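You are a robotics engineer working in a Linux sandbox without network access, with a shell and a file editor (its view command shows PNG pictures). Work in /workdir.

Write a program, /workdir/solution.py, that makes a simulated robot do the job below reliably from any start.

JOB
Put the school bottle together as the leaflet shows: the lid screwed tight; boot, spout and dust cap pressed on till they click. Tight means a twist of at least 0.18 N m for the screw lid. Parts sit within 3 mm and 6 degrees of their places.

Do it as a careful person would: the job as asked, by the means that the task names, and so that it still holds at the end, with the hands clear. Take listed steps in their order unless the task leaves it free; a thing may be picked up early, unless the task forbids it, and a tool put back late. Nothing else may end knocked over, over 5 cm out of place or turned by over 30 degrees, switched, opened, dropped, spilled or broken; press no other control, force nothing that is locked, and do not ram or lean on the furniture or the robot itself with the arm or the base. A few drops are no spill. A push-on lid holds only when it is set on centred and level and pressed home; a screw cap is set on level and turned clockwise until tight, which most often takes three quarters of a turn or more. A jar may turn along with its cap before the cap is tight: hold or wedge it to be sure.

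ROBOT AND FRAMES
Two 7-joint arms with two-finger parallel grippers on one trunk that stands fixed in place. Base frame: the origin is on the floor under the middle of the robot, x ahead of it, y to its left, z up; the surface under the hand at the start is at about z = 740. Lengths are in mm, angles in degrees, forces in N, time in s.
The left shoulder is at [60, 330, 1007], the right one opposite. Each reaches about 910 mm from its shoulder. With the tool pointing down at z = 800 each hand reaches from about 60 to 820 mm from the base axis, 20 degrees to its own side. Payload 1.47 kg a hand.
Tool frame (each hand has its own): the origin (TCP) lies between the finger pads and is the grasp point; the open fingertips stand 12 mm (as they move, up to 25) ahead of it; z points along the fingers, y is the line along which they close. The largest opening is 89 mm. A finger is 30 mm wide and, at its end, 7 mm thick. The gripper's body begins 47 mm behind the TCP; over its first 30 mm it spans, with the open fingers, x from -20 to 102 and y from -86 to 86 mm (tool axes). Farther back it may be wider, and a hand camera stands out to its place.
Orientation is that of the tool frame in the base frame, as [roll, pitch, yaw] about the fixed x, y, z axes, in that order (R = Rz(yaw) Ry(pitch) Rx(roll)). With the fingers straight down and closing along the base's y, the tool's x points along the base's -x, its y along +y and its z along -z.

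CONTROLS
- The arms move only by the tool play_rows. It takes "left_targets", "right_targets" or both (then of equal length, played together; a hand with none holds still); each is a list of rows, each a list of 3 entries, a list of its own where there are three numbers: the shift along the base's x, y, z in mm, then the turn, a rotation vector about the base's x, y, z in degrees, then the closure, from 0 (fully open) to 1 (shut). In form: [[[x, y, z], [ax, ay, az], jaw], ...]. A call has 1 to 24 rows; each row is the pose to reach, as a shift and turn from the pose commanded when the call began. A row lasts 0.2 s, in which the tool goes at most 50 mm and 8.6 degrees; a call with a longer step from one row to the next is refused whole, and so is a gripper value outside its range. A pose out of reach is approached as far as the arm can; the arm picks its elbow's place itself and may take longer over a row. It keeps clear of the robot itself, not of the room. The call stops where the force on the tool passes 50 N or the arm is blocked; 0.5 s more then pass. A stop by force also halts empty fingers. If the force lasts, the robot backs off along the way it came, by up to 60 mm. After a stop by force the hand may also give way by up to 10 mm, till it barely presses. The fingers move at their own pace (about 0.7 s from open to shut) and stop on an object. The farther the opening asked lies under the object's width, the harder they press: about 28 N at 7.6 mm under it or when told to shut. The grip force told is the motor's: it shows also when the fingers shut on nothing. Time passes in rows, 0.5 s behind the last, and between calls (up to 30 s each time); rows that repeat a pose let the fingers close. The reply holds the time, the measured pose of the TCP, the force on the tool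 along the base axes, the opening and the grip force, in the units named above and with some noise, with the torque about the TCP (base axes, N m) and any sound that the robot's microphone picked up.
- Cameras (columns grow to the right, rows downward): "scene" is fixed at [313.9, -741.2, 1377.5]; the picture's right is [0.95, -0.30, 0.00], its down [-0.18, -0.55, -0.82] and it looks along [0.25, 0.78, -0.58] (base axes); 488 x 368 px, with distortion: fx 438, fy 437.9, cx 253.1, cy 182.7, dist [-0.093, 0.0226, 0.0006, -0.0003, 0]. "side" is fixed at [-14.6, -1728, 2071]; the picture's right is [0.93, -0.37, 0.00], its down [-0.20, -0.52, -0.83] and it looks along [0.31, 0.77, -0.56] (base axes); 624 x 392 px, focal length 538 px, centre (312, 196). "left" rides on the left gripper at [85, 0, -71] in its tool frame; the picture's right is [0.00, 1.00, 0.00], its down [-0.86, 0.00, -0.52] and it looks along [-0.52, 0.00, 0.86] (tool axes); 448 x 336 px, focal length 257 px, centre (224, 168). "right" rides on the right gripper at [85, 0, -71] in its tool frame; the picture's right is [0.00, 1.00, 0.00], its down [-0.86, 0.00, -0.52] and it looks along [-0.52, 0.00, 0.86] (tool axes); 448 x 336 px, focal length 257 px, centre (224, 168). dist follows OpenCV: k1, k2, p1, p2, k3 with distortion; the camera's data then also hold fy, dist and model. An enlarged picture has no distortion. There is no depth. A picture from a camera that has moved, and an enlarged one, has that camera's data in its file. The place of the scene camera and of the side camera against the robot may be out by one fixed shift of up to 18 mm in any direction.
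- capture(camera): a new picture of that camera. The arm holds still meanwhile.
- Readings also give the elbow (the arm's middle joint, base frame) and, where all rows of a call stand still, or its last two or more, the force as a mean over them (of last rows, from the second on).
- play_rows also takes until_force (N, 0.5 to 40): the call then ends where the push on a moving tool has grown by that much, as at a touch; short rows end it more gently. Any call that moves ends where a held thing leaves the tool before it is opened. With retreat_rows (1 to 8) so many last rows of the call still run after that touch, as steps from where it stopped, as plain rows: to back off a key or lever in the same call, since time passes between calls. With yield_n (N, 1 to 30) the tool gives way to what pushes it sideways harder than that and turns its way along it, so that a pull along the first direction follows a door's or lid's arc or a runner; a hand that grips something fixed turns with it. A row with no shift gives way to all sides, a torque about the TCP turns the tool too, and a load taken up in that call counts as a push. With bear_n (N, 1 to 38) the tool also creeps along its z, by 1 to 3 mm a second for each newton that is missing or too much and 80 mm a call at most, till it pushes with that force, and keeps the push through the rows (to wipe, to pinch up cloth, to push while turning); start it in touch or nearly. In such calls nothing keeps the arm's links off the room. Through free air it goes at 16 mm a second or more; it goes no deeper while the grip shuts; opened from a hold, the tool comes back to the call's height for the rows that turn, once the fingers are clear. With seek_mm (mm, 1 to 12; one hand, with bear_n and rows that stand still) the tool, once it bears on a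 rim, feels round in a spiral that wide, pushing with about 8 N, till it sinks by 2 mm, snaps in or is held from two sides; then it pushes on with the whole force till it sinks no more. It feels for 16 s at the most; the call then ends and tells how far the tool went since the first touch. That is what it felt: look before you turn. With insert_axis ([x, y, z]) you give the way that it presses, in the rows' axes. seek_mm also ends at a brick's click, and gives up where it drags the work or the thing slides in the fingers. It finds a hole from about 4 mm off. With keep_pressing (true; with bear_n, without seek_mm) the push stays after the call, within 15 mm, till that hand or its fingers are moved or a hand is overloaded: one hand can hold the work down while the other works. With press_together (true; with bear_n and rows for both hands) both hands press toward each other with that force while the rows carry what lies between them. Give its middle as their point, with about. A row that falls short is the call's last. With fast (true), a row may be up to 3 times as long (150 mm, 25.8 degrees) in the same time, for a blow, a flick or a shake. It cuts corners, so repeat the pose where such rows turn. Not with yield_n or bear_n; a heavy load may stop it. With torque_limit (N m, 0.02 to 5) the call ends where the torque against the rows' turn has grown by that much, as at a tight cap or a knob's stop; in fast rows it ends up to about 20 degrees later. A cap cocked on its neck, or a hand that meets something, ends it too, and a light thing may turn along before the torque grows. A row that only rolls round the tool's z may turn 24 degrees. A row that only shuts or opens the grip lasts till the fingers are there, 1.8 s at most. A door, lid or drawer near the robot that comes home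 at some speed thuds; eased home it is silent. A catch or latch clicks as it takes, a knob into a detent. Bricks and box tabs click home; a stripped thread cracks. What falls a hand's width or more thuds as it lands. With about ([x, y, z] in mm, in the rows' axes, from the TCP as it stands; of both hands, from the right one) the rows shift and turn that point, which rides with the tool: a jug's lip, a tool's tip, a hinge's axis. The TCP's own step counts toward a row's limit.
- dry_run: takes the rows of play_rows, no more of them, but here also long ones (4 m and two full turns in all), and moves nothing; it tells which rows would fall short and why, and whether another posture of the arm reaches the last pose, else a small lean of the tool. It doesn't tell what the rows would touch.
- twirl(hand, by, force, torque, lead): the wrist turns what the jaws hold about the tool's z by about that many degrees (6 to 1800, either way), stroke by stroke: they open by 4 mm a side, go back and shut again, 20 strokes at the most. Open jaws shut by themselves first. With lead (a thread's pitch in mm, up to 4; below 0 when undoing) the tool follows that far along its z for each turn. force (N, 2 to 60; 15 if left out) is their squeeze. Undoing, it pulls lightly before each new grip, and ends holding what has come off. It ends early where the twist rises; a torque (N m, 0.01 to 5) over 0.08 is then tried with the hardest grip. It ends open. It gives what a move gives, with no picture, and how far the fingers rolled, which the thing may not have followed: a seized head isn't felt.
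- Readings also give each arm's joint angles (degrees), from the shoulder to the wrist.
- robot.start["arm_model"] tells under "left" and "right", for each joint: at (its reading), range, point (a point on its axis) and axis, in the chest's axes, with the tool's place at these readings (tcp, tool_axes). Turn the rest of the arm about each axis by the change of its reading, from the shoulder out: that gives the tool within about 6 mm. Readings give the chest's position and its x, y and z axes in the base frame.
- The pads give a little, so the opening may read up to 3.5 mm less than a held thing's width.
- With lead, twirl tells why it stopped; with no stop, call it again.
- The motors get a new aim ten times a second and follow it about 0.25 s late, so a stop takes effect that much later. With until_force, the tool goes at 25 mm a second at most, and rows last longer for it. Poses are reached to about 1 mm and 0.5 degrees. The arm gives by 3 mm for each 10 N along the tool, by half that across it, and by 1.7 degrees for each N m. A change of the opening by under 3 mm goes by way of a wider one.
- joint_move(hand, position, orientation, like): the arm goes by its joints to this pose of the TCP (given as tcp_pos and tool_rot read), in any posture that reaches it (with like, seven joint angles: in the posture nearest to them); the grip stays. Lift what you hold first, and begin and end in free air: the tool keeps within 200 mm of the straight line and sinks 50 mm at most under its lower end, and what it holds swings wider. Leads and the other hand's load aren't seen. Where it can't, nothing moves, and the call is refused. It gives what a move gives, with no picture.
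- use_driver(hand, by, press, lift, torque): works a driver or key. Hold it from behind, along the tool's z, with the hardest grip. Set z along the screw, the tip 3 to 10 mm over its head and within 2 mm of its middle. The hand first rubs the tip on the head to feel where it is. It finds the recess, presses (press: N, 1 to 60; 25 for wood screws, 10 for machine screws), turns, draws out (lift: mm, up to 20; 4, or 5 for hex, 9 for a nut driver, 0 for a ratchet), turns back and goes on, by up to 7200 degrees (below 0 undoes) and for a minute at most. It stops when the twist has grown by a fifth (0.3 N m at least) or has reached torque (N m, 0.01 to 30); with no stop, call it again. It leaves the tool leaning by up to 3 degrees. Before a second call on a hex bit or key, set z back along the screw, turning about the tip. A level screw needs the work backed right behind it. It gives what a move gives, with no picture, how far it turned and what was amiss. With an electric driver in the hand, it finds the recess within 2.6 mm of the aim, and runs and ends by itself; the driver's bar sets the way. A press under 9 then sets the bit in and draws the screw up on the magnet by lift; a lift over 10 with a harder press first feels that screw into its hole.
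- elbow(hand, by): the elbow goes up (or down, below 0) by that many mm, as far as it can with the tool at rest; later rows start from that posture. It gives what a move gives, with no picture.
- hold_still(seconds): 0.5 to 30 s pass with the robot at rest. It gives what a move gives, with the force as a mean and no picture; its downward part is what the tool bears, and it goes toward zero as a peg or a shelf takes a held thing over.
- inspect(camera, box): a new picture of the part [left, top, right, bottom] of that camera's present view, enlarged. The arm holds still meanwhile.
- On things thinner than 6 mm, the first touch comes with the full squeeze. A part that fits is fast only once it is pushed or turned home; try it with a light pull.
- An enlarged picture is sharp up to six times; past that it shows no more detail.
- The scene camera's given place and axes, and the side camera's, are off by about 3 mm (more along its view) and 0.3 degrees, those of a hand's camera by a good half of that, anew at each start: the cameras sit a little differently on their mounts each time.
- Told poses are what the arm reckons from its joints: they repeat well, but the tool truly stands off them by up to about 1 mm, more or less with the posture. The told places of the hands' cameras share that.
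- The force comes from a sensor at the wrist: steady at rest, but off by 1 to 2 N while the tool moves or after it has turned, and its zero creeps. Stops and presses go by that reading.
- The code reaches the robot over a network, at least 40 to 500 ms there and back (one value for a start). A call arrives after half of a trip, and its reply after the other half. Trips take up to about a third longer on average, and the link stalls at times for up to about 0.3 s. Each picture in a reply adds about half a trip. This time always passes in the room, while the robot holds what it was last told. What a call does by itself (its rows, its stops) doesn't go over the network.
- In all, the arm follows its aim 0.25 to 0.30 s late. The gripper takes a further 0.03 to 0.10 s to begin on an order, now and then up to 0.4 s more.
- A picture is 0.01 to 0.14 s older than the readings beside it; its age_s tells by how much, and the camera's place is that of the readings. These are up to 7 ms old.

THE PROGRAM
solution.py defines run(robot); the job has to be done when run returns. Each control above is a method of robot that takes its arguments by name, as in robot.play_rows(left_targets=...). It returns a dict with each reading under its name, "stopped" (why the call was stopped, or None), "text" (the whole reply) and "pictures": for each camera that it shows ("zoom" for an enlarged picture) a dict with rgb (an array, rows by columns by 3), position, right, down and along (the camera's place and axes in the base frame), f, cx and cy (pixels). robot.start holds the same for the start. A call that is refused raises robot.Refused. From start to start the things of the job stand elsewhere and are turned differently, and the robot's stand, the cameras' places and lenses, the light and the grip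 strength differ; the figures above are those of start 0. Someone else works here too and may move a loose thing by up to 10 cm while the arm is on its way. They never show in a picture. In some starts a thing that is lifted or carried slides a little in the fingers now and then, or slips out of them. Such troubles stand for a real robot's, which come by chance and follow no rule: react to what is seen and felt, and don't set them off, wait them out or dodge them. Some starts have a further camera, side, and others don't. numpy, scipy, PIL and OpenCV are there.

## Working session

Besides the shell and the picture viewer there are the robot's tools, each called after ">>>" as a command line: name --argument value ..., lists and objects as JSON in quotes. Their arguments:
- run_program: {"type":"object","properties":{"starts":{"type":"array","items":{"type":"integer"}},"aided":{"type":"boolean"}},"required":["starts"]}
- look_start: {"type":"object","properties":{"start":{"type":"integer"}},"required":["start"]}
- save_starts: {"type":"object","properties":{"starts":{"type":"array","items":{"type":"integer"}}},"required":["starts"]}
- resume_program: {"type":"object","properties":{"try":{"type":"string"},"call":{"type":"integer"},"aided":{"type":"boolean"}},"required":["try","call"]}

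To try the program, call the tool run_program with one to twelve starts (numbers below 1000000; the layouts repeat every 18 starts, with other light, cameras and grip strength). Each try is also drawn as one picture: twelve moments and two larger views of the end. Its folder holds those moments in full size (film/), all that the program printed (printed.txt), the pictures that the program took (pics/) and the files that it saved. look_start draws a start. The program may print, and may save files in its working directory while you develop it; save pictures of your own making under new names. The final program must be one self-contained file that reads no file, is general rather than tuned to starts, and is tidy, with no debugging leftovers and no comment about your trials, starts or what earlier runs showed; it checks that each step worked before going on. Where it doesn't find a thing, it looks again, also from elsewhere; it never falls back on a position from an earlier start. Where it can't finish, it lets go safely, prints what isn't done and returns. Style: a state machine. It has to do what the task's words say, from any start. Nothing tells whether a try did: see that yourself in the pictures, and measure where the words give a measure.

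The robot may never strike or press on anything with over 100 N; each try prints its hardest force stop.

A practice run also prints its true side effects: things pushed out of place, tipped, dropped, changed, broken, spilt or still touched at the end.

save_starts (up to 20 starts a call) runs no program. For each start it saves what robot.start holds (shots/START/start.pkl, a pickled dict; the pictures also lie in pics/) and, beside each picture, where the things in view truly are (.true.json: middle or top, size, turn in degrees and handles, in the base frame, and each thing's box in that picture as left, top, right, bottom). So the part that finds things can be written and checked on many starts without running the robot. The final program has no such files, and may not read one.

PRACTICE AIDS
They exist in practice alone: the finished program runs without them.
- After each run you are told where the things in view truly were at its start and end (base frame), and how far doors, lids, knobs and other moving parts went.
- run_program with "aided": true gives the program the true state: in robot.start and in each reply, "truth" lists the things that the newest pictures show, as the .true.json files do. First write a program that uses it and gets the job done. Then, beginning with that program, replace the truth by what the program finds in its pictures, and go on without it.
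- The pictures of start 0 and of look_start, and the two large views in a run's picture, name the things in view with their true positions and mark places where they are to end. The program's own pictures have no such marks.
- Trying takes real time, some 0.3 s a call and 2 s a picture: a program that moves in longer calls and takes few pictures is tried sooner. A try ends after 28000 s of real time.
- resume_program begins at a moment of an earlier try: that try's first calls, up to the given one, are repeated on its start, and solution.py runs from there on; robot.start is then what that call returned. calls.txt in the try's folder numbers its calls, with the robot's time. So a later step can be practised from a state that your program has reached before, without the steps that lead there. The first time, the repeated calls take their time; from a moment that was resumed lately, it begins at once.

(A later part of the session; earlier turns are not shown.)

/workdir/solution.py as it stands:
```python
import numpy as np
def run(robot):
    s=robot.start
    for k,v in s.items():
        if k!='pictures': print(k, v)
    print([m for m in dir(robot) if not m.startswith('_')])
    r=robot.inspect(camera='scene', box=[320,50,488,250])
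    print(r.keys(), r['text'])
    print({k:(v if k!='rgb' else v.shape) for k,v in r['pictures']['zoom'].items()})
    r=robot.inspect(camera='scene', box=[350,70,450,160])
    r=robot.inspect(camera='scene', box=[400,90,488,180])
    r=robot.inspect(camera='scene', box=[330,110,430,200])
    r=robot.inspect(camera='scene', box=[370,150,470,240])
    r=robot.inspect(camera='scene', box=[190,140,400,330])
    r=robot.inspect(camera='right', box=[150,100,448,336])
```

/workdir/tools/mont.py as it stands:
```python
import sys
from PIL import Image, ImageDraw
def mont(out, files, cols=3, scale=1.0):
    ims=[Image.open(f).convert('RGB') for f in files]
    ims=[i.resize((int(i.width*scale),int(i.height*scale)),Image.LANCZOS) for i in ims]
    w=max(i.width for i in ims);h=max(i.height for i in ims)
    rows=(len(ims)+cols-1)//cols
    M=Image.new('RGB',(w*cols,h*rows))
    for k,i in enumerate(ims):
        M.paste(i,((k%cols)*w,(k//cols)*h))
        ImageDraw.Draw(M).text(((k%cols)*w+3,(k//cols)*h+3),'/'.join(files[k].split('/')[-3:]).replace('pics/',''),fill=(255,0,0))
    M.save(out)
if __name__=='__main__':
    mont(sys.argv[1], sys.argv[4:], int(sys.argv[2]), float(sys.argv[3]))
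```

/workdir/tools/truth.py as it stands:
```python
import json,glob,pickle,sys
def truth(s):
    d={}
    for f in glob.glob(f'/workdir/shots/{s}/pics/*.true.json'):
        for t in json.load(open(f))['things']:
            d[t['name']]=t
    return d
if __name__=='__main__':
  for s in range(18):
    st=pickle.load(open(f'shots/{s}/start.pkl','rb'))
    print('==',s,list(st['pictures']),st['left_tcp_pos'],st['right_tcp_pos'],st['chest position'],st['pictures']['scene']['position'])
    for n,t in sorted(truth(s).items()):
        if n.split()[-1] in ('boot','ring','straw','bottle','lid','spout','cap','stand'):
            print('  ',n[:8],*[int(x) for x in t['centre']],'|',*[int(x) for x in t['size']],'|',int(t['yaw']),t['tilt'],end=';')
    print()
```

```bash
cd /workdir; mkdir -p dev; cat > dev/lib0.py <<'E'
import numpy as np, time, pickle
from scipy.spatial.transform import Rotation as Rot
def Rz(d): return Rot.from_euler('z',d,degrees=True).as_matrix()
def Ry(d): return Rot.from_euler('y',d,degrees=True).as_matrix()
def Rx(d): return Rot.from_euler('x',d,degrees=True).as_matrix()
DOWN=np.diag([-1.,1,-1])
def down(yaw=0,lean=0): return Rz(yaw)@Ry(-lean)@DOWN
class Arm:
    def __init__(s,robot,side):
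        s.r=robot;s.side=side;s.read(robot.start);s.cp=s.p.copy();s.cR=s.R.copy();s.jaw=0. if s.w>85 else 1.
    def read(s,r):
        s.last=r
        s.p=np.array(r[s.side+'_tcp_pos'],float);s.R=Rot.from_euler('xyz',r[s.side+'_tool_rot'],degrees=True).as_matrix()
        s.w=r[s.side+'_width'];s.F=np.array(r[s.side+'_contact_force']);s.T=np.array(r[s.side+'_ft_torque']);s.q=r[s.side+'_joint angles']
    def go(s,p=None,R=None,jaw=None,step=45,turn=8,hold=0,**kw):
        p=s.cp if p is None else np.array(p,float);R=s.cR if R is None else R
        if jaw is not None:s.jaw=jaw
        d=p-s.cp;w=Rot.from_matrix(R@s.cR.T).as_rotvec(degrees=True)
        n=max(1,int(np.ceil(max(np.linalg.norm(d)/step,np.linalg.norm(w)/turn))))
        ks=list(range(1,n+1))+[n]*hold;k0=0
        while ks:
            c,ks=ks[:24],ks[24:]
            rows=[[(d*(k-k0)/n).tolist(),(w*(k-k0)/n).tolist(),s.jaw] for k in c];k0=c[-1]
            r=s.r.play_rows(**{s.side+'_targets':rows},**kw);s.read(r)
            if r['stopped'] or 'bear_n' in kw:
                s.cp=s.p.copy();s.cR=s.R.copy();print('STOP',r['stopped']);return r
        s.cp=p.copy();s.cR=R.copy();return r
    def show(s,tag=''):
        extra=[l for l in s.last['text'].split('\n') if not l.startswith(('left_','right_','chest','clock'))]
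        print(tag,s.last['clock'],s.p,s.last[s.side+'_tool_rot'],'w',s.w,'g',s.last[s.side+'_grip_force'],'F',s.F,'T',s.T,extra)
    def cam(s):
        C=np.array([[0,1,0],[-.8555,0,-.5178],[-.5178,0,.8555]])
        return dict(position=s.p+s.R@[85,0,-71],right=s.R@C[0],down=s.R@C[1],along=s.R@C[2],f=257.4,cx=224,cy=168)
    def zoom(s,P,rad):
        return zoom(s.r,s.side,s.cam(),P,rad,(448,336))
def zoom(robot,name,c,P,rad,size):
    d=np.array(P)-c['position'];z=d@c['along'];u=c['cx']+c['f']*(d@c['right'])/z;v=c['cy']+c['f']*(d@c['down'])/z
    h=c['f']*rad/z;w=h*size[0]/size[1]
    b=[int(max(0,u-w)),int(max(0,v-h)),int(min(size[0],u+w)),int(min(size[1],v+h))]
    return robot.inspect(camera=name,box=b)
def szoom(robot,P,rad,name='scene'):
    c=robot.start['pictures'][name]
    return zoom(robot,name,c,P,rad,c['rgb'].shape[1::-1])
def tr(r): return {t['name']:t for t in r['truth']}
E
cat > dev/e1.py <<'E'
def run(robot):
    T=tr(robot.start);L=Arm(robot,'left');R=Arm(robot,'right')
    t=time.time()
    r=L.go([350,300,1000],down());print(time.time()-t,r['text'],r.keys(),r['pictures'].keys())
    def look(A,P,rad,yaw,lean,dist=170):
        Rm=down(yaw,lean);al=Rm@np.array([-.35,0,.937]);cam=np.array(P)-al*dist
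        p=cam-Rm@[85,0,-71]
        A.go([A.cp[0],A.cp[1],980]);A.go([p[0],p[1],980],Rm);A.go(p,Rm);A.show();t=time.time();r=A.zoom(P,rad);print(time.time()-t,r['text'])
    look(R,T['bottle boot']['centre'],42,60,20,200)
    look(R,T['carry ring']['centre'],42,70,20,200)
    look(R,T['sealing ring']['centre'],30,70,20,200)
    look(R,[730,-240,760],35,-30,0,200)
    look(R,[706,-287,755],70,-30,0,200)
    R.go([R.cp[0],R.cp[1],1000]);R.go([350,-300,1000],down())
    look(L,[470,7,870],38,-60,50,200)
    look(L,[470,7,810],85,-60,50,230)
    look(L,T['screw lid']['centre'],36,-75,20,220)
    look(L,T['drinking spout']['centre'],26,-45,30,200)
    look(L,T['dust cap']['centre'],40,-45,30,200)
E
cat dev/lib0.py dev/e1.py > solution.py
python3 - <<'E'
import sys,pickle;sys.path.insert(0,'tools')
from truth import truth
for s in range(18):
    a,b=truth(s),truth(s+18)
    st=pickle.load(open(f'shots/{s+18}/start.pkl','rb'))
    print(s,list(st['pictures']),[v['rgb'].shape[:2] for v in st['pictures'].values()],[v['f'] for v in st['pictures'].values()],st['left_tcp_pos'],st['pictures']['scene']['position'],[(a[n]['centre'],b[n]['centre'],a[n]['yaw'],b[n]['yaw']) for n in ('school bottle','drinking straw')])
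E
```

```text
0 ['scene', 'right', 'left', 'side'] [(368, 488), (336, 448), (336, 448), (392, 624)] [466.2, 257.4, 257.4, 538.5] [441.6, 138.6, 998.7] [ 138.2 -979.3 1591.7] [([470.0, 7.0, 813.0], [470.0, 7.0, 813.0], 119.0, 119.0), ([706.0, -287.0, 753.0], [706.0, -287.0, 753.0], 151.0, 151.0)]
1 ['scene', 'right', 'left', 'side'] [(368, 488), (336, 448), (336, 448), (392, 624)] [392.1, 257.4, 257.4, 538.5] [374.8, 271.2, 1073.2] [ 484.8 -658.8 1342.4] [([607.0, 143.0, 813.0], [607.0, 143.0, 813.0], 6.0, 6.0), ([414.0, -16.0, 753.0], [414.0, -16.0, 753.0], 170.0, 170.0)]
2 ['scene', 'right', 'left', 'side'] [(368, 488), (336, 448), (336, 448), (392, 624)] [408.0, 257.4, 257.4, 484.1] [446.4, 245.9, 1057.9] [ 391.9 -570.2 1519.3] [([444.0, -108.0, 813.0], [444.0, -108.0, 813.0], 134.0, 134.0), ([706.0, 0.0, 753.0], [706.0, 0.0, 753.0], 22.0, 22.0)]
3 ['scene', 'right', 'left', 'side'] [(368, 488), (336, 448), (336, 448), (392, 624)] [359.0, 257.4, 257.4, 514.0] [444.4, 129.1, 994.1] [ 780.7  227.4 1570.5] [([606.0, -63.0, 813.0], [606.0, -63.0, 813.0], 45.0, 45.0), ([481.0, -351.0, 753.0], [481.0, -351.0, 753.0], -81.0, -81.0)]
4 ['scene', 'right', 'left', 'side'] [(368, 488), (336, 448), (336, 448), (392, 624)] [466.2, 257.4, 257.4, 538.5] [442.4, 136.0, 1022.4] [ 246.8 -963.9 1604.8] [([752.0, -250.0, 813.0], [752.0, -250.0, 813.0], -86.0, -86.0), ([696.0, -98.0, 753.0], [696.0, -98.0, 753.0], 158.0, 158.0)]
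5 ['scene', 'right', 'left', 'side'] [(368, 488), (336, 448), (336, 448), (392, 624)] [421.3, 257.4, 257.4, 486.7] [375.4, 110.5, 1082.7] [ 307.   645.8 1369.1] [([567.0, 171.0, 813.0], [567.0, 171.0, 813.0], 177.0, 177.0), ([339.0, -46.0, 751.0], [339.0, -46.0, 751.0], 62.0, 62.0)]
6 ['scene', 'right', 'left', 'side'] [(368, 488), (336, 448), (336, 448), (392, 624)] [466.2, 257.4, 257.4, 538.5] [372.3, 274.9, 1088.0] [ 277.8 -867.1 1605.9] [([433.0, 4.0, 813.0], [433.0, 3.0, 813.0], 104.0, 104.0), ([634.0, -118.0, 753.0], [634.0, -119.0, 753.0], -130.0, -130.0)]
7 ['scene', 'right', 'left', 'side'] [(368, 488), (336, 448), (336, 448), (392, 624)] [421.2, 257.4, 257.4, 538.5] [396.5, 239.2, 1089.1] [ 251.8 -503.4 1387. ] [([671.0, 237.0, 813.0], [671.0, 237.0, 813.0], 154.0, 154.0), ([608.0, 33.0, 753.0], [608.0, 33.0, 753.0], -144.0, -144.0)]
8 ['scene', 'right', 'left', 'side'] [(368, 488), (336, 448), (336, 448), (392, 624)] [466.2, 257.4, 257.4, 538.5] [429.0, 174.7, 1046.7] [ 254.1 -616.1 1478.7] [([494.0, -4.0, 813.0], [494.0, -4.0, 813.0], -87.0, -87.0), ([628.0, -153.0, 763.0], [628.0, -153.0, 763.0], 50.0, 50.0)]
9 ['scene', 'right', 'left', 'side'] [(368, 488), (336, 448), (336, 448), (392, 624)] [438.5, 257.4, 257.4, 538.5] [380.8, 89.7, 1080.5] [ 281.5  582.2 1296.7] [([513.0, -94.0, 813.0], [513.0, -94.0, 813.0], -152.0, -152.0), ([419.0, -270.0, 753.0], [419.0, -270.0, 753.0], 65.0, 65.0)]
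10 ['scene', 'right', 'left', 'side'] [(368, 488), (336, 448), (336, 448), (392, 624)] [445.1, 257.4, 257.4, 538.5] [390.5, 248.7, 1088.8] [ 329.3  589.  1476.6] [([693.0, 69.0, 813.0], [693.0, 69.0, 813.0], 131.0, 131.0), ([689.0, -118.0, 753.0], [689.0, -118.0, 753.0], 41.0, 41.0)]
11 ['scene', 'right', 'left', 'side'] [(368, 488), (336, 448), (336, 448), (392, 624)] [466.2, 257.4, 257.4, 538.5] [415.2, 204.3, 1089.2] [ 119.6  636.3 1321.6] [([643.0, -45.0, 813.0], [643.0, -45.0, 813.0], 102.0, 102.0), ([394.0, -126.0, 753.0], [394.0, -126.0, 753.0], 16.0, 16.0)]
12 ['scene', 'right', 'left', 'side'] [(368, 488), (336, 448), (336, 448), (392, 624)] [410.2, 257.4, 257.4, 538.5] [373.0, 273.7, 1089.4] [ 640.6 -455.  1560.5] [([557.0, 30.0, 813.0], [557.0, 30.0, 813.0], -100.0, -100.0), ([724.0, 42.0, 753.0], [724.0, 42.0, 753.0], 0.0, 0.0)]
13 ['scene', 'right', 'left', 'side'] [(368, 488), (336, 448), (336, 448), (392, 624)] [393.7, 257.4, 257.4, 538.5] [420.9, 191.3, 1045.1] [ 239.1 -718.4 1345.1] [([582.0, 47.0, 813.0], [582.0, 47.0, 813.0], 84.0, 84.0), ([385.0, -111.0, 753.0], [385.0, -111.0, 753.0], -51.0, -51.0)]
14 ['scene', 'right', 'left', 'side'] [(368, 488), (336, 448), (336, 448), (392, 624)] [408.7, 257.4, 257.4, 538.5] [405.4, 223.5, 1035.1] [ 211.8 -655.5 1403.2] [([497.0, 37.0, 813.0], [497.0, 37.0, 813.0], -103.0, -103.0), ([673.0, -242.0, 753.0], [673.0, -242.0, 753.0], 83.0, 83.0)]
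15 ['scene', 'right', 'left', 'side'] [(368, 488), (336, 448), (336, 448), (392, 624)] [374.5, 257.4, 257.4, 538.5] [385.3, 65.3, 1087.6] [ 452.6  593.5 1410. ] [([586.0, -45.0, 813.0], [586.0, -45.0, 813.0], 72.0, 72.0), ([496.0, -280.0, 753.0], [496.0, -280.0, 753.0], -34.0, -34.0)]
16 ['scene', 'right', 'left', 'side'] [(368, 488), (336, 448), (336, 448), (392, 624)] [466.2, 257.4, 257.4, 531.1] [359.5, 291.8, 1086.0] [ 195.8 1024.5 1545.4] [([688.0, 251.0, 813.0], [688.0, 251.0, 813.0], 60.0, 60.0), ([550.0, 156.0, 753.0], [550.0, 156.0, 753.0], 30.0, 30.0)]
17 ['scene', 'right', 'left', 'side'] [(368, 488), (336, 448), (336, 448), (392, 624)] [433.2, 257.4, 257.4, 461.8] [444.1, 131.4, 1027.5] [ 368.6 -678.5 1467.5] [([683.0, 84.0, 813.0], [683.0, 84.0, 813.0], -14.0, -14.0), ([485.0, -268.0, 753.0], [485.0, -268.0, 753.0], 117.0, 117.0)]
```

>>> run_program --starts '[0]' --aided true

```text
start 0: the program ran to its end; ended at 56 s after 43 calls; force stops 0; side effects: none; picture: runs/004_start0/film.png
truly, at the start (base frame, mm): bottle boot middle [509.0, -117.0, 753.0], turned 25.0 degrees; carry ring middle [499.0, -258.0, 762.0], turned -168.0 degrees; drinking straw middle [706.0, -287.0, 753.0], turned 151.0 degrees; sealing ring middle [586.0, -240.0, 760.0], turned 102.0 degrees; school bottle middle [470.0, 7.0, 813.0], turned 119.0 degrees; screw lid middle [651.0, -23.0, 761.0], turned 154.0 degrees; drinking spout middle [733.0, 138.0, 755.0], turned 54.0 degrees; dust cap middle [593.0, 103.0, 764.0], turned -29.0 degrees; drying stand middle [582.0, -241.0, 770.0], turned -78.0 degrees; plait tassel middle [773.0, 322.0, 754.0], turned -90.0 degrees
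truly, at the end (base frame, mm): bottle boot middle [509.0, -117.0, 753.0], turned 25.0 degrees; carry ring middle [499.0, -258.0, 762.0], turned -168.0 degrees; drinking straw middle [706.0, -287.0, 753.0], turned 151.0 degrees; sealing ring middle [586.0, -240.0, 760.0], turned 102.0 degrees; school bottle middle [470.0, 7.0, 813.0], turned 119.0 degrees; screw lid middle [651.0, -23.0, 761.0], turned 154.0 degrees; drinking spout middle [733.0, 138.0, 755.0], turned 54.0 degrees; dust cap middle [593.0, 103.0, 764.0], turned -29.0 degrees; plait tassel middle [773.0, 322.0, 754.0], turned -90.0 degrees; moon ornament middle [766.0, 400.0, 750.0], turned -90.0 degrees; jewellery tray middle [813.0, 355.0, 745.0], turned -90.0 degrees
  0.5 -0.1] T [-0.07  0.03  0.02] ['right hand out of reach, approached as far as the arm can: row 1 (row 1: joint 2, 7 at its end (1 is at the shoulder); short by 23.0 mm and 0.0 degrees)', "right joints allow a turn about the tool's z of: [350.0, 0.0]"]
0.5906977653503418 2.97 times; it has an f, cx and cy of its own
 17.3 [ 523.3 -185.2 1059.1] [179.7, 19.8, -117.1] w 88.8 g 0.1 F [0.1 0.7 0.1] T [-0.11  0.01  0.  ] ['right hand out of reach, approached as far as the arm can: row 1 (row 1: joint 7 at its end (1 is at the shoulder); short by 22.0 mm and 0.0 degrees)', "right joints allow a turn about the tool's z of: [350.0, 0.0]"]
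0.6292679309844971 6.05 times; it has an f, cx and cy of its own
 23.6 [ 641.3 -173.6 1062.2] [177.6, 4.8, 171.3] w 88.8 g 0.0 F [-0.2  0.1  0.8] T [-0.02 -0.02 -0.01] ["right joints allow a turn about the tool's z of: [300.0, -50.0]"]
0.6044299602508545 7.47 times; it has an f, cx and cy of its own
 28.3 [ 617.3 -219.8 1056.2] [177.6, 4.8, 170.8] w 88.8 g 0.0 F [ 0.   0.5 -0.1] T [-0.07 -0.01  0.  ] ["right joints allow a turn about the tool's z of: [300.0, -50.0]"]
0.42661142349243164 3.77 times; it has an f, cx and cy of its own
 38.3 [430.3  76.  956.3] [-179.9, 50.2, 120.1] w 88.8 g 0.1 F [ 3.2 -1.8  0.9] T [ 0.26  0.37 -0.23] ["left joints allow a turn about the tool's z of: [10.0, -360.0]"]
0.7480742931365967 3.37 times; it has an f, cx and cy of its own
 42.0 [416.1 100.7 906.2] [-179.9, 50.2, 120.1] w 88.8 g 0.0 F [ 2.7 -2.   1.1] T [ 0.3   0.33 -0.16] ["left joints allow a turn about the tool's z of: [120.0, -340.0]"]
0.515134334564209 1.74 times; it has an f, cx and cy of its own
 46.4 [536.7  54.1 956.2] [179.0, 33.7, 112.4] w 88.8 g 0.0 F [ 2.6 -1.9  1.6] T [ 0.35  0.39 -0.14] ['left hand out of reach, approached as far as the arm can: row 1 (row 1: joint 7 at its end (1 is at the shoulder); short by 21.0 mm and 0.0 degrees)', "left joints allow a turn about the tool's z of: [0.0, -350.0]"]
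0.4412806034088135 5.25 times; it has an f, cx and cy of its own
 51.1 [596.2 208.6 929.1] [-178.8, 43.4, 144.0] w 88.8 g 0.2 F [ 2.6 -1.4  0.6] T [ 0.2   0.35 -0.05] ["left joints allow a turn about the tool's z of: [10.0, -330.0]"]
0.3895564079284668 7.47 times; it has an f, cx and cy of its own
 55.8 [456.1 173.7 937.9] [-178.8, 43.4, 144.0] w 88.8 g 0.1 F [ 2.3 -1.4  1.3] T [ 0.25  0.36 -0.03] ["left joints allow a turn about the tool's z of: [30.0, -320.0]"]
0.5871427059173584 4.87 times; it has an f, cx and cy of its own
```

```bash
cd /workdir; head -c 2200 runs/004_start0/printed.txt; ls runs/004_start0/pics | tr '\n' ' '; python3 tools/mont.py view/a.png 4 1.0 runs/004_start0/pics/*_zoom.png
```

```text
1.0641319751739502 clock: 2.3
left_tcp_pos: [350.4, 299.6, 1000.1]
left_tool_rot: [-179.9, 0.0, -179.7]
left_contact_force: [0.1, 0.0, 0.5]
left_ft_torque: [0.0, 0.02, 0.01]
left_width: 88.8
left_grip_force: 0.0
left_joint angles: [30.5, -39.5, -19.5, 143.6, -12.6, 74.6, -161.1]
left_elbow: [-59.1, 420.1, 1264.8]
right_tcp_pos: [396.6, -237.3, 1072.9]
right_tool_rot: [180.0, 0.0, -179.8]
right_contact_force: [0.2, 0.3, -0.1]
right_ft_torque: [-0.05, 0.03, 0.0]
right_width: 88.8
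right_grip_force: 0.1
right_joint angles: [76.4, -39.1, -43.1, 122.3, -25.5, 88.5, -139.0]
right_elbow: [58.0, -489.3, 1259.0]
left joints allow a turn about the tool's z of: [80.0, -360.0]
chest position: [0.1, -0.0, 1007.0]
chest axes: [[1.0, 0.0, 0.0], [0.0, 1.0, 0.0], [0.0, 0.0, 1.0]] dict_keys(['stopped', 'text', 'clock', 'left_tcp_pos', 'left_tool_rot', 'left_contact_force', 'left_ft_torque', 'left_width', 'left_grip_force', 'left_joint angles', 'left_elbow', 'right_tcp_pos', 'right_tool_rot', 'right_contact_force', 'right_ft_torque', 'right_width', 'right_grip_force', 'right_joint angles', 'right_elbow', "left joints allow a turn about the tool's z of", 'chest position', 'chest axes', 'truth', 'pictures']) dict_keys([])
 7.5 [ 495.4 -139.7  867.1] [179.9, 19.9, -120.2] w 88.8 g 0.0 F [ 0.2  0.8 -0.2] T [-0.12  0.03 -0.01] ["right joints allow a turn about the tool's z of: [360.0, 0.0]"]
0.4857463836669922 3.05 times; it has an f, cx and cy of its own
 11.9 [ 491.8 -191.8  968.9] [179.8, 20.0, -116.8] w 88.8 g 0.1 F [ 0.2  0.5 -0.1] T [-0.07  0.03  0.02] ['right hand out of reach, approached as far as the arm can: row 1 (row 1: joint 2, 7 at its end (1 is at the shoulder); short by 23.0 mm and 0.0 degrees)', "right joints allow a turn about the tool's z of: [350.0, 0.0]"]
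0.5906977653503418 2.97 times; it has an f, cx and cy of its own
 17.3 [ 523.3 -185.2 1059.1] [179.7, 19.8, -117.1] w 88.8 g 0.1 F [0.1 0.7 0.1] T [-0.11  0.01  0.  ] ['right hand out of reach, approached as far as the arm can: row 1 (row 1: joint 7 at its end (1 is at the shoulder); short by 22.0 mm and 0.0 degrees)', "right joints allow a turn about the tool's z of: [350.0, 0.0]"]
0.6292679309844971 6.05 times; i000_left.json 000_left.png 000_right.json 000_right.png 000_scene.json 000_scene.png 000_side.json 000_side.png 006_zoom.json 006_zoom.png 011_zoom.json 011_zoom.png 016_zoom.json 016_zoom.png 021_zoom.json 021_zoom.png 025_zoom.json 025_zoom.png 033_zoom.json 033_zoom.png 037_zoom.json 037_zoom.png 042_zoom.json 042_zoom.png 047_zoom.json 047_zoom.png 052_zoom.json 052_zoom.png 
```

View /workdir/view/a.png

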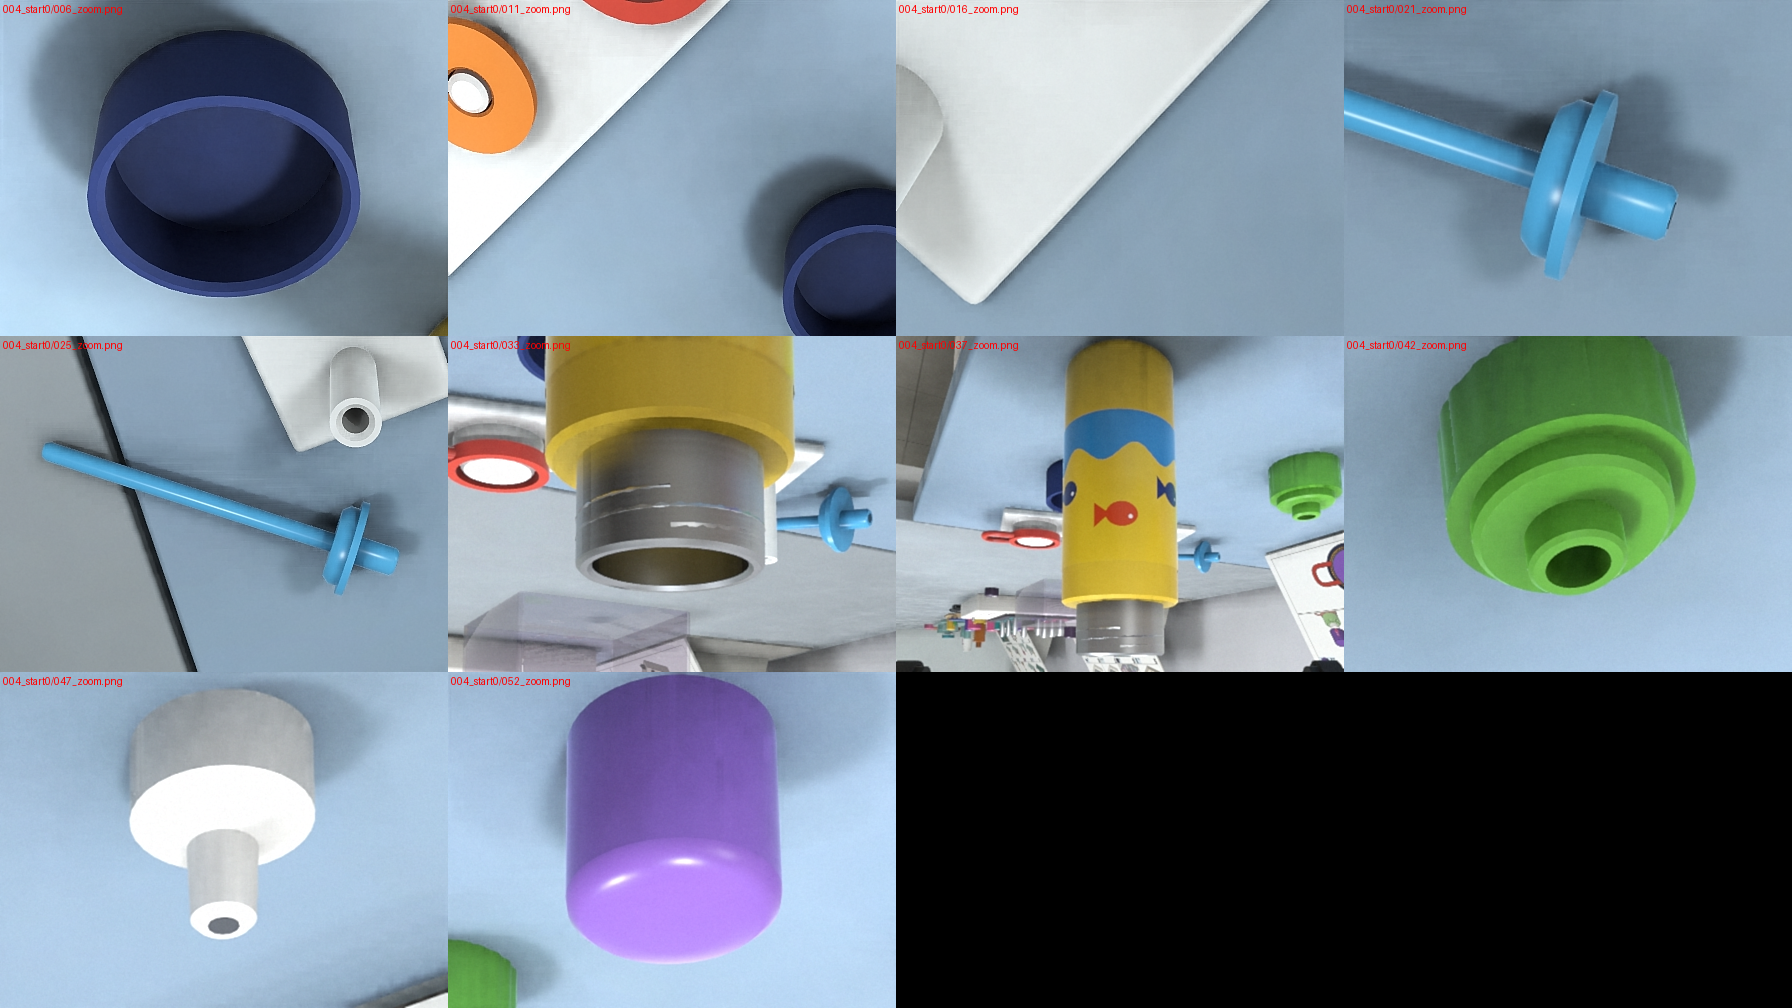

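```bash
cd /workdir; cat > tools/pic.py <<'E'
import json,numpy as np,cv2
from PIL import Image
def load(f):
    f=f.replace('.png','').replace('.json','')
    d=json.load(open(f+'.json'))
    for k in ('position','right','down','along'): d[k]=np.array(d[k])
    d['rgb']=np.array(Image.open(f+'.png').convert('RGB'));return d
def proj(c,P):
    d=np.asarray(P)-c['position'];z=d@c['along']
    return np.stack([c['cx']+c['f']*(d@c['right'])/z,c['cy']+c['f']*(d@c['down'])/z],-1)
E
cat > tools/prof.py <<'E'
import sys;sys.path.insert(0,'/workdir/tools')
from pic import *
from scipy import ndimage as ni
from scipy.optimize import least_squares
def hough(c,xy,rs,zs,z0=740):
    im=cv2.GaussianBlur(c['rgb'].astype(np.float32),(0,0),1.0)
    gx=np.gradient(im,axis=1);gy=np.gradient(im,axis=0)
    a0=np.arctan2(c['position'][1]-xy[1],c['position'][0]-xy[0])
    a=a0+np.linspace(-1.35,1.35,60)
    R,Z,A=np.meshgrid(rs,zs,a,indexing='ij')
    uv=proj(c,np.stack([xy[0]+R*np.cos(A),xy[1]+R*np.sin(A),Z+z0],-1))-.5
    t=np.gradient(uv,axis=2);t/=np.linalg.norm(t,axis=-1,keepdims=True)
    s=0
    for k in range(3):
        s=s+(ni.map_coordinates(gx[...,k],[uv[...,1],uv[...,0]],order=1)*t[...,1]-ni.map_coordinates(gy[...,k],[uv[...,1],uv[...,0]],order=1)*t[...,0])**2
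    return np.log1p(np.sqrt(s)).mean(-1)
def centre(c,pts,r,z):
    def f(p):
        a=np.linspace(0,2*np.pi,2000);uv=proj(c,np.stack([p[0]+(r or p[2])*np.cos(a),p[1]+(r or p[2])*np.sin(a),0*a+z],-1))
        return [np.linalg.norm(uv-q,axis=1).min() for q in pts]
    u=np.mean(pts,0);d=c['along']+c['right']*(u[0]-c['cx'])/c['f']+c['down']*(u[1]-c['cy'])/c['f'];P=c['position']+d*(z-c['position'][2])/d[2]
    return least_squares(f,[P[0],P[1],8],diff_step=1e-4).x
def report(f,pts,top,rmax,zr):
    c=load(f);x=centre(c,np.array(pts,float),None,740+top);print(f,x.round(2))
    rs=np.arange(2,rmax,.2);zs=np.arange(zr[0],zr[1],.2);H=hough(c,x,rs,zs)
    m=(H==ni.maximum_filter(H,9));i,j=np.nonzero(m);o=np.argsort(-H[i,j])[:14]
    print([(round(rs[i[k]],1).item(),round(zs[j[k]],1).item(),round(H[i[k],j[k]].item(),2)) for k in o])
if __name__=='__main__':
    d='/workdir/runs/004_start0/pics/'
    report(d+'006_zoom',[(87,196),(360,196),(223,96),(223,297)],26,35,(-3,30))
    report(d+'033_zoom',[(128,227),(316,227),(222,202),(222,256)],146,31,(90,150))
    report(d+'042_zoom',[(201,229),(267,229),(234,208),(234,251)],41,29,(-3,45))
    report(d+'047_zoom',[(208,254),(240,254),(224,245),(224,262)],31,17,(-3,35))
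    report(d+'052_zoom',[(135,240),(317,240),(226,190),(226,290)],48,28,(-3,52))
E
python3 tools/prof.py
```

```text
/workdir/runs/004_start0/pics/006_zoom [ 511.07 -115.52   32.82]
[(32.8, 26.0, 3.32), (32.8, 0.8, 3.15), (28.8, 24.2, 3.0), (30.8, 27.0, 2.22), (28.0, 18.8, 2.19), (32.8, 29.8, 1.83), (19.6, 7.0, 1.78), (20.8, 8.6, 1.77), (17.2, 3.6, 1.71), (12.8, -2.6, 1.7), (14.8, 0.2, 1.67), (2.0, 28.6, 1.58), (19.0, 10.2, 1.25), (20.6, 12.4, 1.24)]
/workdir/runs/004_start0/pics/033_zoom [464.46  14.52  20.08]
[(17.0, 146.6, 4.11), (2.0, 142.0, 3.88), (2.2, 140.0, 3.37), (2.0, 112.6, 3.0), (20.6, 146.0, 2.81), (2.4, 133.2, 2.77), (6.4, 141.2, 2.75), (2.0, 149.8, 2.71), (16.4, 144.4, 2.7), (13.2, 143.4, 2.67), (11.2, 142.8, 2.66), (25.4, 123.8, 2.64), (18.6, 145.2, 2.63), (9.4, 142.2, 2.63)]
/workdir/runs/004_start0/pics/042_zoom [647.63 -19.46   6.87]
[(6.6, 41.4, 4.04), (2.0, 37.2, 3.54), (26.0, 25.6, 2.92), (20.8, 30.8, 2.91), (9.8, 39.8, 2.84), (2.0, 33.0, 2.67), (2.0, 1.6, 2.37), (10.0, 32.2, 2.33), (2.0, 12.8, 2.28), (9.2, 41.4, 2.27), (2.0, 6.0, 2.16), (2.4, 24.6, 2.1), (21.0, 25.6, 2.0), (5.0, 4.6, 1.93)]
/workdir/runs/004_start0/pics/047_zoom [728.59 140.89   2.41]
[(2.4, 31.0, 4.26), (14.0, 13.0, 3.73), (5.0, 29.8, 3.18), (5.4, 18.0, 3.16), (2.0, 33.4, 3.06), (2.0, 4.4, 2.75), (2.0, 15.6, 2.52), (2.0, 27.8, 2.48), (14.0, 0.2, 2.31), (11.2, 22.0, 1.14), (5.8, 21.8, 1.03), (14.4, 3.8, 0.99), (15.6, 4.8, 0.96), (5.6, 25.6, 0.95)]
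/workdir/runs/004_start0/pics/052_zoom [585.3  107.94  20.76]
[(24.2, 3.8, 3.1), (2.0, 34.6, 2.6), (24.6, 44.2, 2.13), (12.6, 41.2, 1.91), (15.6, 43.2, 1.9), (9.8, 39.4, 1.84), (17.4, 44.4, 1.84), (24.2, 50.0, 1.75), (20.4, 47.6, 1.72), (16.0, 38.4, 1.72), (22.2, 48.8, 1.7), (3.0, 30.0, 1.69), (12.4, 36.0, 1.67), (16.4, -3.0, 1.66)]
```

```bash
cd /workdir; cat > dev/lib1.py <<'E'
import numpy as np, time, pickle
from scipy.spatial.transform import Rotation as Rot
np.set_printoptions(precision=2,suppress=True,linewidth=200)
def Rz(d): return Rot.from_euler('z',d,degrees=True).as_matrix()
def Ry(d): return Rot.from_euler('y',d,degrees=True).as_matrix()
def Rx(d): return Rot.from_euler('x',d,degrees=True).as_matrix()
def rv(M): return Rot.from_matrix(M).as_rotvec(degrees=True)
def rm(v): return Rot.from_rotvec(np.array(v,float),degrees=True).as_matrix()
DOWN=np.diag([1.,-1,-1])
def down(yaw=0): return Rz(yaw)@DOWN
def tip(w): return 12+55*(np.cos(np.arcsin(w/110-.155))-.76)
class Arm:
    def __init__(s,robot,side):
        s.r=robot;s.side=side
        s.read(robot.start if side+'_tcp_pos' in robot.start else robot.hold_still(seconds=.5));s.cp=s.p.copy();s.cR=s.R.copy();s.jaw=1. if s.last[side+'_grip_force']>3 else max(0,1-s.w/88.8)
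    def read(s,r):
        s.last=r
        s.p=np.array(r[s.side+'_tcp_pos'],float);s.R=Rot.from_euler('xyz',r[s.side+'_tool_rot'],degrees=True).as_matrix()
        s.w=r[s.side+'_width'];s.F=np.array(r[s.side+'_contact_force']);s.T=np.array(r[s.side+'_ft_torque']);s.q=r[s.side+'_joint angles']
    def sync(s): s.cp=s.p.copy();s.cR=s.R.copy()
    def rows(s,rows,**kw):
        r=s.r.play_rows(**{s.side+'_targets':rows},**kw);s.read(r);s.sync();return r
    def go(s,p=None,R=None,jaw=None,step=45,turn=8,hold=0,w=None,**kw):
        p=s.cp if p is None else np.array(p,float);R=s.cR if R is None else R
        if jaw is not None:s.jaw=jaw
        d=p-s.cp
        if w is None:w=rv(R@s.cR.T)
        else: w=np.array(w,float);R=rm(w)@s.cR
        n=max(1,int(np.ceil(max(np.linalg.norm(d)/step,np.linalg.norm(w)/turn))))
        ks=list(range(1,n+1))+[n]*hold;k0=0
        while ks:
            c,ks=ks[:24],ks[24:]
            rows=[[(d*(k-k0)/n).tolist(),(w*(k-k0)/n).tolist(),s.jaw] for k in c];k0=c[-1]
            r=s.r.play_rows(**{s.side+'_targets':rows},**kw);s.read(r)
            if r['stopped'] or 'bear_n' in kw or 'out of reach' in r['text']:
                s.sync();return r
        s.cp=p.copy();s.cR=R.copy();return r
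    def yaw(s,y,p=None):
        cur=np.degrees(np.arctan2(s.cR[1,0],s.cR[0,0]));sg=1 if s.side=='left' else -1
        q=(s.q[6]+sg*(y-cur)+180)%360-180
        s.go(p,w=[0,0,sg*(q-s.q[6])]);s.go(p,down(y))
    def up(s,z): return s.go([s.cp[0],s.cp[1],z])
    def fix(s,p,R):
        for i in range(2):
            s.go(s.cp+(np.array(p)-s.p),R@s.R.T@s.cR)
            print('  fix',s.p-p,rv(s.R@R.T))
    def grip(s,w): return s.go(jaw=float(np.clip(1-w/88.8,0,1)))
    def show(s,tag=''):
        extra=[l for l in s.last['text'].split('\n') if not l.startswith(('left_','right_','chest','clock','left joints','right joints'))]
        print(tag,s.last['clock'],s.p,s.last[s.side+'_tool_rot'],'w',s.w,'g',s.last[s.side+'_grip_force'],'F',s.F,'T',s.T,s.last['stopped'],extra)
    def cam(s):
        C=np.array([[0,1,0],[-.8555,0,-.5178],[-.5178,0,.8555]])
        return dict(position=s.p+s.R@[85,0,-71],right=s.R@C[0],down=s.R@C[1],along=s.R@C[2],f=257.4,cx=224,cy=168)
    def zoom(s,P,rad):
        return zoom(s.r,s.side,s.cam(),P,rad,(448,336))
def zoom(robot,name,c,P,rad,size):
    d=np.array(P)-c['position'];z=d@c['along'];u=c['cx']+c['f']*(d@c['right'])/z;v=c['cy']+c['f']*(d@c['down'])/z
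    h=c['f']*rad/z;w=h*size[0]/size[1]
    b=[int(max(0,u-w)),int(max(0,v-h)),int(min(size[0],u+w)),int(min(size[1],v+h))]
    return robot.inspect(camera=name,box=b)
def szoom(robot,P,rad,name='scene'):
    c=robot.capture(camera=name)['pictures'][name]
    return zoom(robot,name,c,P,rad,c['rgb'].shape[1::-1])
def tr(r): return {t['name']:t for t in r['truth']}
def truth(robot,*names):
    T={}
    for c in ('scene','left','right','side'):
        T.update(tr(robot.capture(camera=c)))
        if all(n in T for n in names):break
    for n in names: print('   T',T.get(n))
    return T
E
cat > dev/e2.py <<'E'
def run(robot):
    T=tr(robot.start);L=Arm(robot,'left');R=Arm(robot,'right')
    print(robot.dry_run(left_targets=[[[0,0,-100],[0,0,40],0],[[600,0,-100],[0,0,200],0]]))
    print(robot.dry_run(left_targets=[[[0,0,-100],[0,0,200],0]])['text'])
    print(robot.dry_run(left_targets=[[[0,0,-100],[0,0,-100],0]])['text'])
    R.go([350,-350,1050]);
    b=np.array(T['school bottle']['centre']);S=np.array(T['bottle boot']['centre'])
    L.yaw(-100,[430,200,1000])
    for w in (88,52,17):
        L.grip(w);L.up(740+tip(w)+6);L.go([430,200,740],step=.5,until_force=2);L.show('table %d %.1f'%(w,tip(w)));L.up(790)
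    L.up(1000);L.grip(76)
    L.yaw(-100,[b[0],b[1],1000]);L.up(930);L.zoom(b,90);L.up(862);L.fix([b[0],b[1],862],down(-100));L.show('pre');L.grip(0);L.show('grip')
    L.up(930);L.show('lifted');robot.capture(camera='left');truth(robot,'school bottle')
    L.go([S[0],S[1],930]);L.up(895);L.fix([S[0],S[1],895],down(-100));robot.capture(camera='left');truth(robot,'school bottle','bottle boot')
    L.go([S[0],S[1],860],step=2,until_force=3);L.show('touch')
    for i in range(10):
        L.go(L.cp+[0,0,-1.2]);L.show('press')
        if 'click' in L.last['text']:break
    truth(robot,'school bottle','bottle boot')
    L.grip(76);L.show('open');L.up(950);L.zoom([S[0],S[1],850],70)
    truth(robot,'school bottle','bottle boot')
    L.go([380,300,1000])
E
cat dev/lib1.py dev/e2.py > solution.py
```

```text
(no output)
```

>>> run_program --starts '[7]' --aided true

```text
start 7: the program ran to its end; ended at 58 s after 54 calls; force stops 0; side effects: none; picture: runs/005_start7/film.png
truly, at the start (base frame, mm): bottle boot middle [492.0, 42.0, 753.0], turned 83.0 degrees; carry ring middle [434.0, -107.0, 762.0], turned 174.0 degrees; drinking straw middle [608.0, 33.0, 753.0], turned -144.0 degrees; sealing ring middle [523.0, -116.0, 760.0], turned 84.0 degrees; school bottle middle [671.0, 237.0, 813.0], turned 154.0 degrees; screw lid middle [682.0, -73.0, 761.0], turned -71.0 degrees; drinking spout middle [531.0, 197.0, 755.0], turned 2.0 degrees; dust cap middle [361.0, 50.0, 764.0], turned -52.0 degrees; drying stand middle [518.0, -115.0, 770.0], turned -96.0 degrees
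truly, at the end (base frame, mm): bottle boot middle [493.0, 41.0, 753.0], turned 84.0 degrees; carry ring middle [434.0, -107.0, 762.0], turned 174.0 degrees; drinking straw middle [608.0, 33.0, 753.0], turned -144.0 degrees; sealing ring middle [523.0, -116.0, 760.0], turned 84.0 degrees; school bottle middle [493.0, 41.0, 818.0], turned 157.0 degrees; screw lid middle [682.0, -73.0, 761.0], turned -71.0 degrees; drinking spout middle [531.0, 197.0, 755.0], turned 2.0 degrees; dust cap middle [361.0, 50.0, 764.0], turned -52.0 degrees; plait tassel middle [673.0, 422.0, 754.0], turned -90.0 degrees; drying stand middle [518.0, -115.0, 770.0], turned -96.0 degrees; moon ornament middle [666.0, 500.0, 750.0], turned -90.0 degrees; jewellery tray middle [713.0, 455.0, 745.0], turned -90.0 degrees; clear cover middle [638.0, -585.0, 793.0], turned -90.0 degrees
6.0, 146.0], 'yaw': 156.0, 'tilt': 1, 'foot_top_z': [772.0, 919.0]}
   T {'name': 'bottle boot', 'centre': [492.0, 42.0, 753.0], 'size': [64.0, 64.0, 26.0], 'yaw': 83.0, 'tilt': 0, 'foot_top_z': [740.0, 766.0]}
touch 44.6 [492.   41.8 868.1] [179.8, -0.1, -100.1] w 55.2 g 27.0 F [0.  0.  0.5] T [0.03 0.   0.  ] stopped in row 16 (left hand): the force on the tool changed by as much as was asked; the commanded pose now lies on the row's line, as far along as the tool got ["stopped in row 16 (left hand): the force on the tool changed by as much as was asked; the commanded pose now lies on the row's line, as far along as the tool got"]
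press 45.3 [492.1  42.6 868. ] [179.8, -0.3, -100.1] w 55.2 g 26.9 F [ 0.1 -0.9  1.7] T [-0.04 -0.03 -0.01] None []
press 46.1 [492.   42.2 867.3] [179.8, -0.1, -100.1] w 55.2 g 26.7 F [-0.8  0.1  3.2] T [ 0.02 -0.02  0.  ] None ['heard: snap']
press 46.9 [492.1  42.2 867.3] [179.8, -0.1, -100.1] w 55.2 g 26.9 F [-1.2  0.4  4.3] T [ 0.03 -0.01  0.  ] None []
press 47.7 [492.3  42.1 867.3] [179.8, -0.1, -100.1] w 55.2 g 26.7 F [-1.7  0.7  6.1] T [0.07 0.03 0.02] None []
press 48.4 [492.7  42.2 867.1] [179.7, -0.2, -100.1] w 55.2 g 26.7 F [-2.9  1.4  9.5] T [0.1 0.1 0. ] None []
press 49.2 [492.6  42.  867. ] [179.9, -0.1, -100.1] w 55.2 g 27.0 F [-3.4  1.7 11.2] T [ 0.01  0.18 -0.01] None []
press 50.0 [492.6  41.8 867. ] [180.0, -0.1, -100.1] w 55.2 g 27.2 F [-2.8  1.4 12.2] T [-0.01  0.08 -0.01] None []
press 50.8 [492.8  41.8 866.9] [180.0, -0.1, -100.1] w 55.2 g 27.0 F [-2.9  1.7 13.8] T [ 0.    0.12 -0.01] None []
press 51.5 [493.1  41.5 867. ] [179.9, -0.1, -100.1] w 55.2 g 27.2 F [-3.4  1.8 15.5] T [ 0.05  0.17 -0.02] None []
press 52.3 [493.3  41.1 866.1] [-180.0, -0.1, -100.2] w 55.2 g 27.2 F [-3.4  1.8 15.6] T [ 0.    0.17 -0.06] None []
   T {'name': 'school bottle', 'centre': [493.0, 41.0, 818.0], 'size': [56.0, 56.0, 146.0], 'yaw': 157.0, 'tilt': 0, 'foot_top_z': [745.0, 891.0]}
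   T {'name': 'bottle boot', 'centre': [493.0, 41.0, 753.0], 'size': [64.0, 64.0, 26.0], 'yaw': 83.0, 'tilt': 0, 'foot_top_z': [740.0, 766.0]}
open 54.2 [493.2  41.4 866.3] [180.0, -0.1, -100.1] w 75.6 g 0.1 F [-0.1  0.  -0.2] T [ 0.   -0.01  0.  ] None []
   T {'name': 'school bottle', 'centre': [493.0, 41.0, 818.0], 'size': [56.0, 56.0, 146.0], 'yaw': 157.0, 'tilt': 0, 'foot_top_z': [745.0, 891.0]}
   T {'name': 'bottle boot', 'centre': [493.0, 41.0, 753.0], 'size': [64.0, 64.0, 26.0], 'yaw': 84.0, 'tilt': 0, 'foot_top_z': [740.0, 766.0]}
```

```bash
cd /workdir; head -18 runs/005_start7/printed.txt | cut -c1-900 | sed 's/the force on the tool changed.*//'; python3 tools/mont.py view/a.png 4 1.0 $(ls runs/005_start7/pics/*.png | grep -v 000_ | grep -E 'zoom|left')
```

```text
{'stopped': None, 'text': 'left hand would fall short: row 2 (row 2: the arm is stretched; short by 238.0 mm and 63.0 degrees; no clear posture reaches the last pose from here)', 'left hand would fall short': 'row 2 (row 2: the arm is stretched; short by 238.0 mm and 63.0 degrees; no clear posture reaches the last pose from here)', 'truth': [{'name': 'bottle boot', 'centre': [492.0, 42.0, 753.0], 'size': [64.0, 64.0, 26.0], 'yaw': 83.0, 'tilt': 0, 'foot_top_z': [740.0, 766.0]}, {'name': 'carry ring', 'centre': [434.0, -107.0, 762.0], 'size': [82.0, 54.0, 8.0], 'yaw': 174.0, 'tilt': 0, 'foot_top_z': [758.0, 766.0]}, {'name': 'drinking straw', 'centre': [608.0, 33.0, 753.0], 'size': [41.0, 41.0, 151.0], 'yaw': -144.0, 'tilt': 83, 'foot_top_z': [716.0, 790.0]}, {'name': 'sealing ring', 'centre': [523.0, -116.0, 760.0], 'size': [38.0, 38.0, 4.0], 'yaw': 84.0, 'tilt': 0, 'foot_top_z': [758.0,
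every row is in reach
left hand would fall short: row 1 (row 1: joint 2, 7 at its end (1 is at the shoulder); short by 16.0 mm and 15.0 degrees; another posture of the arm reaches the last pose)
table 88 12.2 11.3 [430.5 199.9 752.4] [-180.0, 0.1, -100.2] w 88.7 g 0.4 F [0.1 0.2 0.1] T [-0.02  0.01  0.  ] stopped in row 14 (left hand): 
table 52 22.4 17.2 [429.9 199.8 762.8] [-180.0, 0.1, -100.1] w 52.1 g 0.1 F [ 0.  -0.2  0. ] T [ 0.02  0.   -0.01] stopped in row 13 (left hand): 
table 17 25.2 23.4 [430.  199.4 765.7] [-179.9, 0.1, -100.1] w 16.7 g 0.0 F [-0.1  0.2  0.3] T [-0.03  0.    0.  ] stopped in row 14 (left hand): 
  fix [ 0.3 -0.1  0.6] [-0.08  0.12 -0.1 ]
  fix [ 0.1 -0.5 -0.2] [-0.07 -0.39  0.4 ]
pre 33.4 [671.1 236.5 861.8] [-179.6, 0.0, -99.6] w 76.0 g 0.1 F [0.  0.4 0.3] T [-0.05  0.01  0.  ] None []
grip 35.1 [670.7 236.6 861.8] [-179.6, 0.0, -99.6] w 55.5 g 28.0 F [-0.3  0.3  0.3] T [-0.06  0.04 -0.01] None []
lifted 36.2 [670.4 237.  929.4] [-179.8, 0.1, -99.6] w 55.5 g 28.0 F [ 0.1  0.2 -0.8] T [-0.02  0.03  0.  ] None []
   T {'name': 'school bottle', 'centre': [670.0, 237.0, 881.0], 'size': [56.0, 56.0, 146.0], 'yaw': 154.0, 'tilt': 0, 'foot_top_z': [808.0, 954.0]}
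  fix [-0.8 -0.2  0.2] [-0.03 -0.2  -0.1 ]
  fix [ 0.3  0.  -0.5] [-0.05  0.31 -0.1 ]
   T {'name': 'school bottle', 'centre': [492.0, 42.0, 846.0], 'size': [56.0, 56.0, 146.0], 'yaw': 156.0, 'tilt': 1, 'foot_top_z': [772.0, 919.0]}
   T {'name': 'bottle boot', 'centre': [492.0, 42.0, 753.0], 'size': [64.0, 64.0, 26.0], 'yaw': 83.0, 'tilt': 0, 'foot_top_z': [740.0, 766.0]}
touch 44.6 [492.   41.8 868.1] [179.8, -0.1, -100.1] w 55.2 g 27.0 F [0.  0.  0.5] T [0.03 0.   0.  ] stopped in row 16 (left hand): 
press 45.3 [492.1  42.6 868. ] [179.8, -0.3, -100.1] w 55.2 g 26.9 F [ 0.1 -0.9  1.7] T [-0.04 -0.03 -0.01] None []
```

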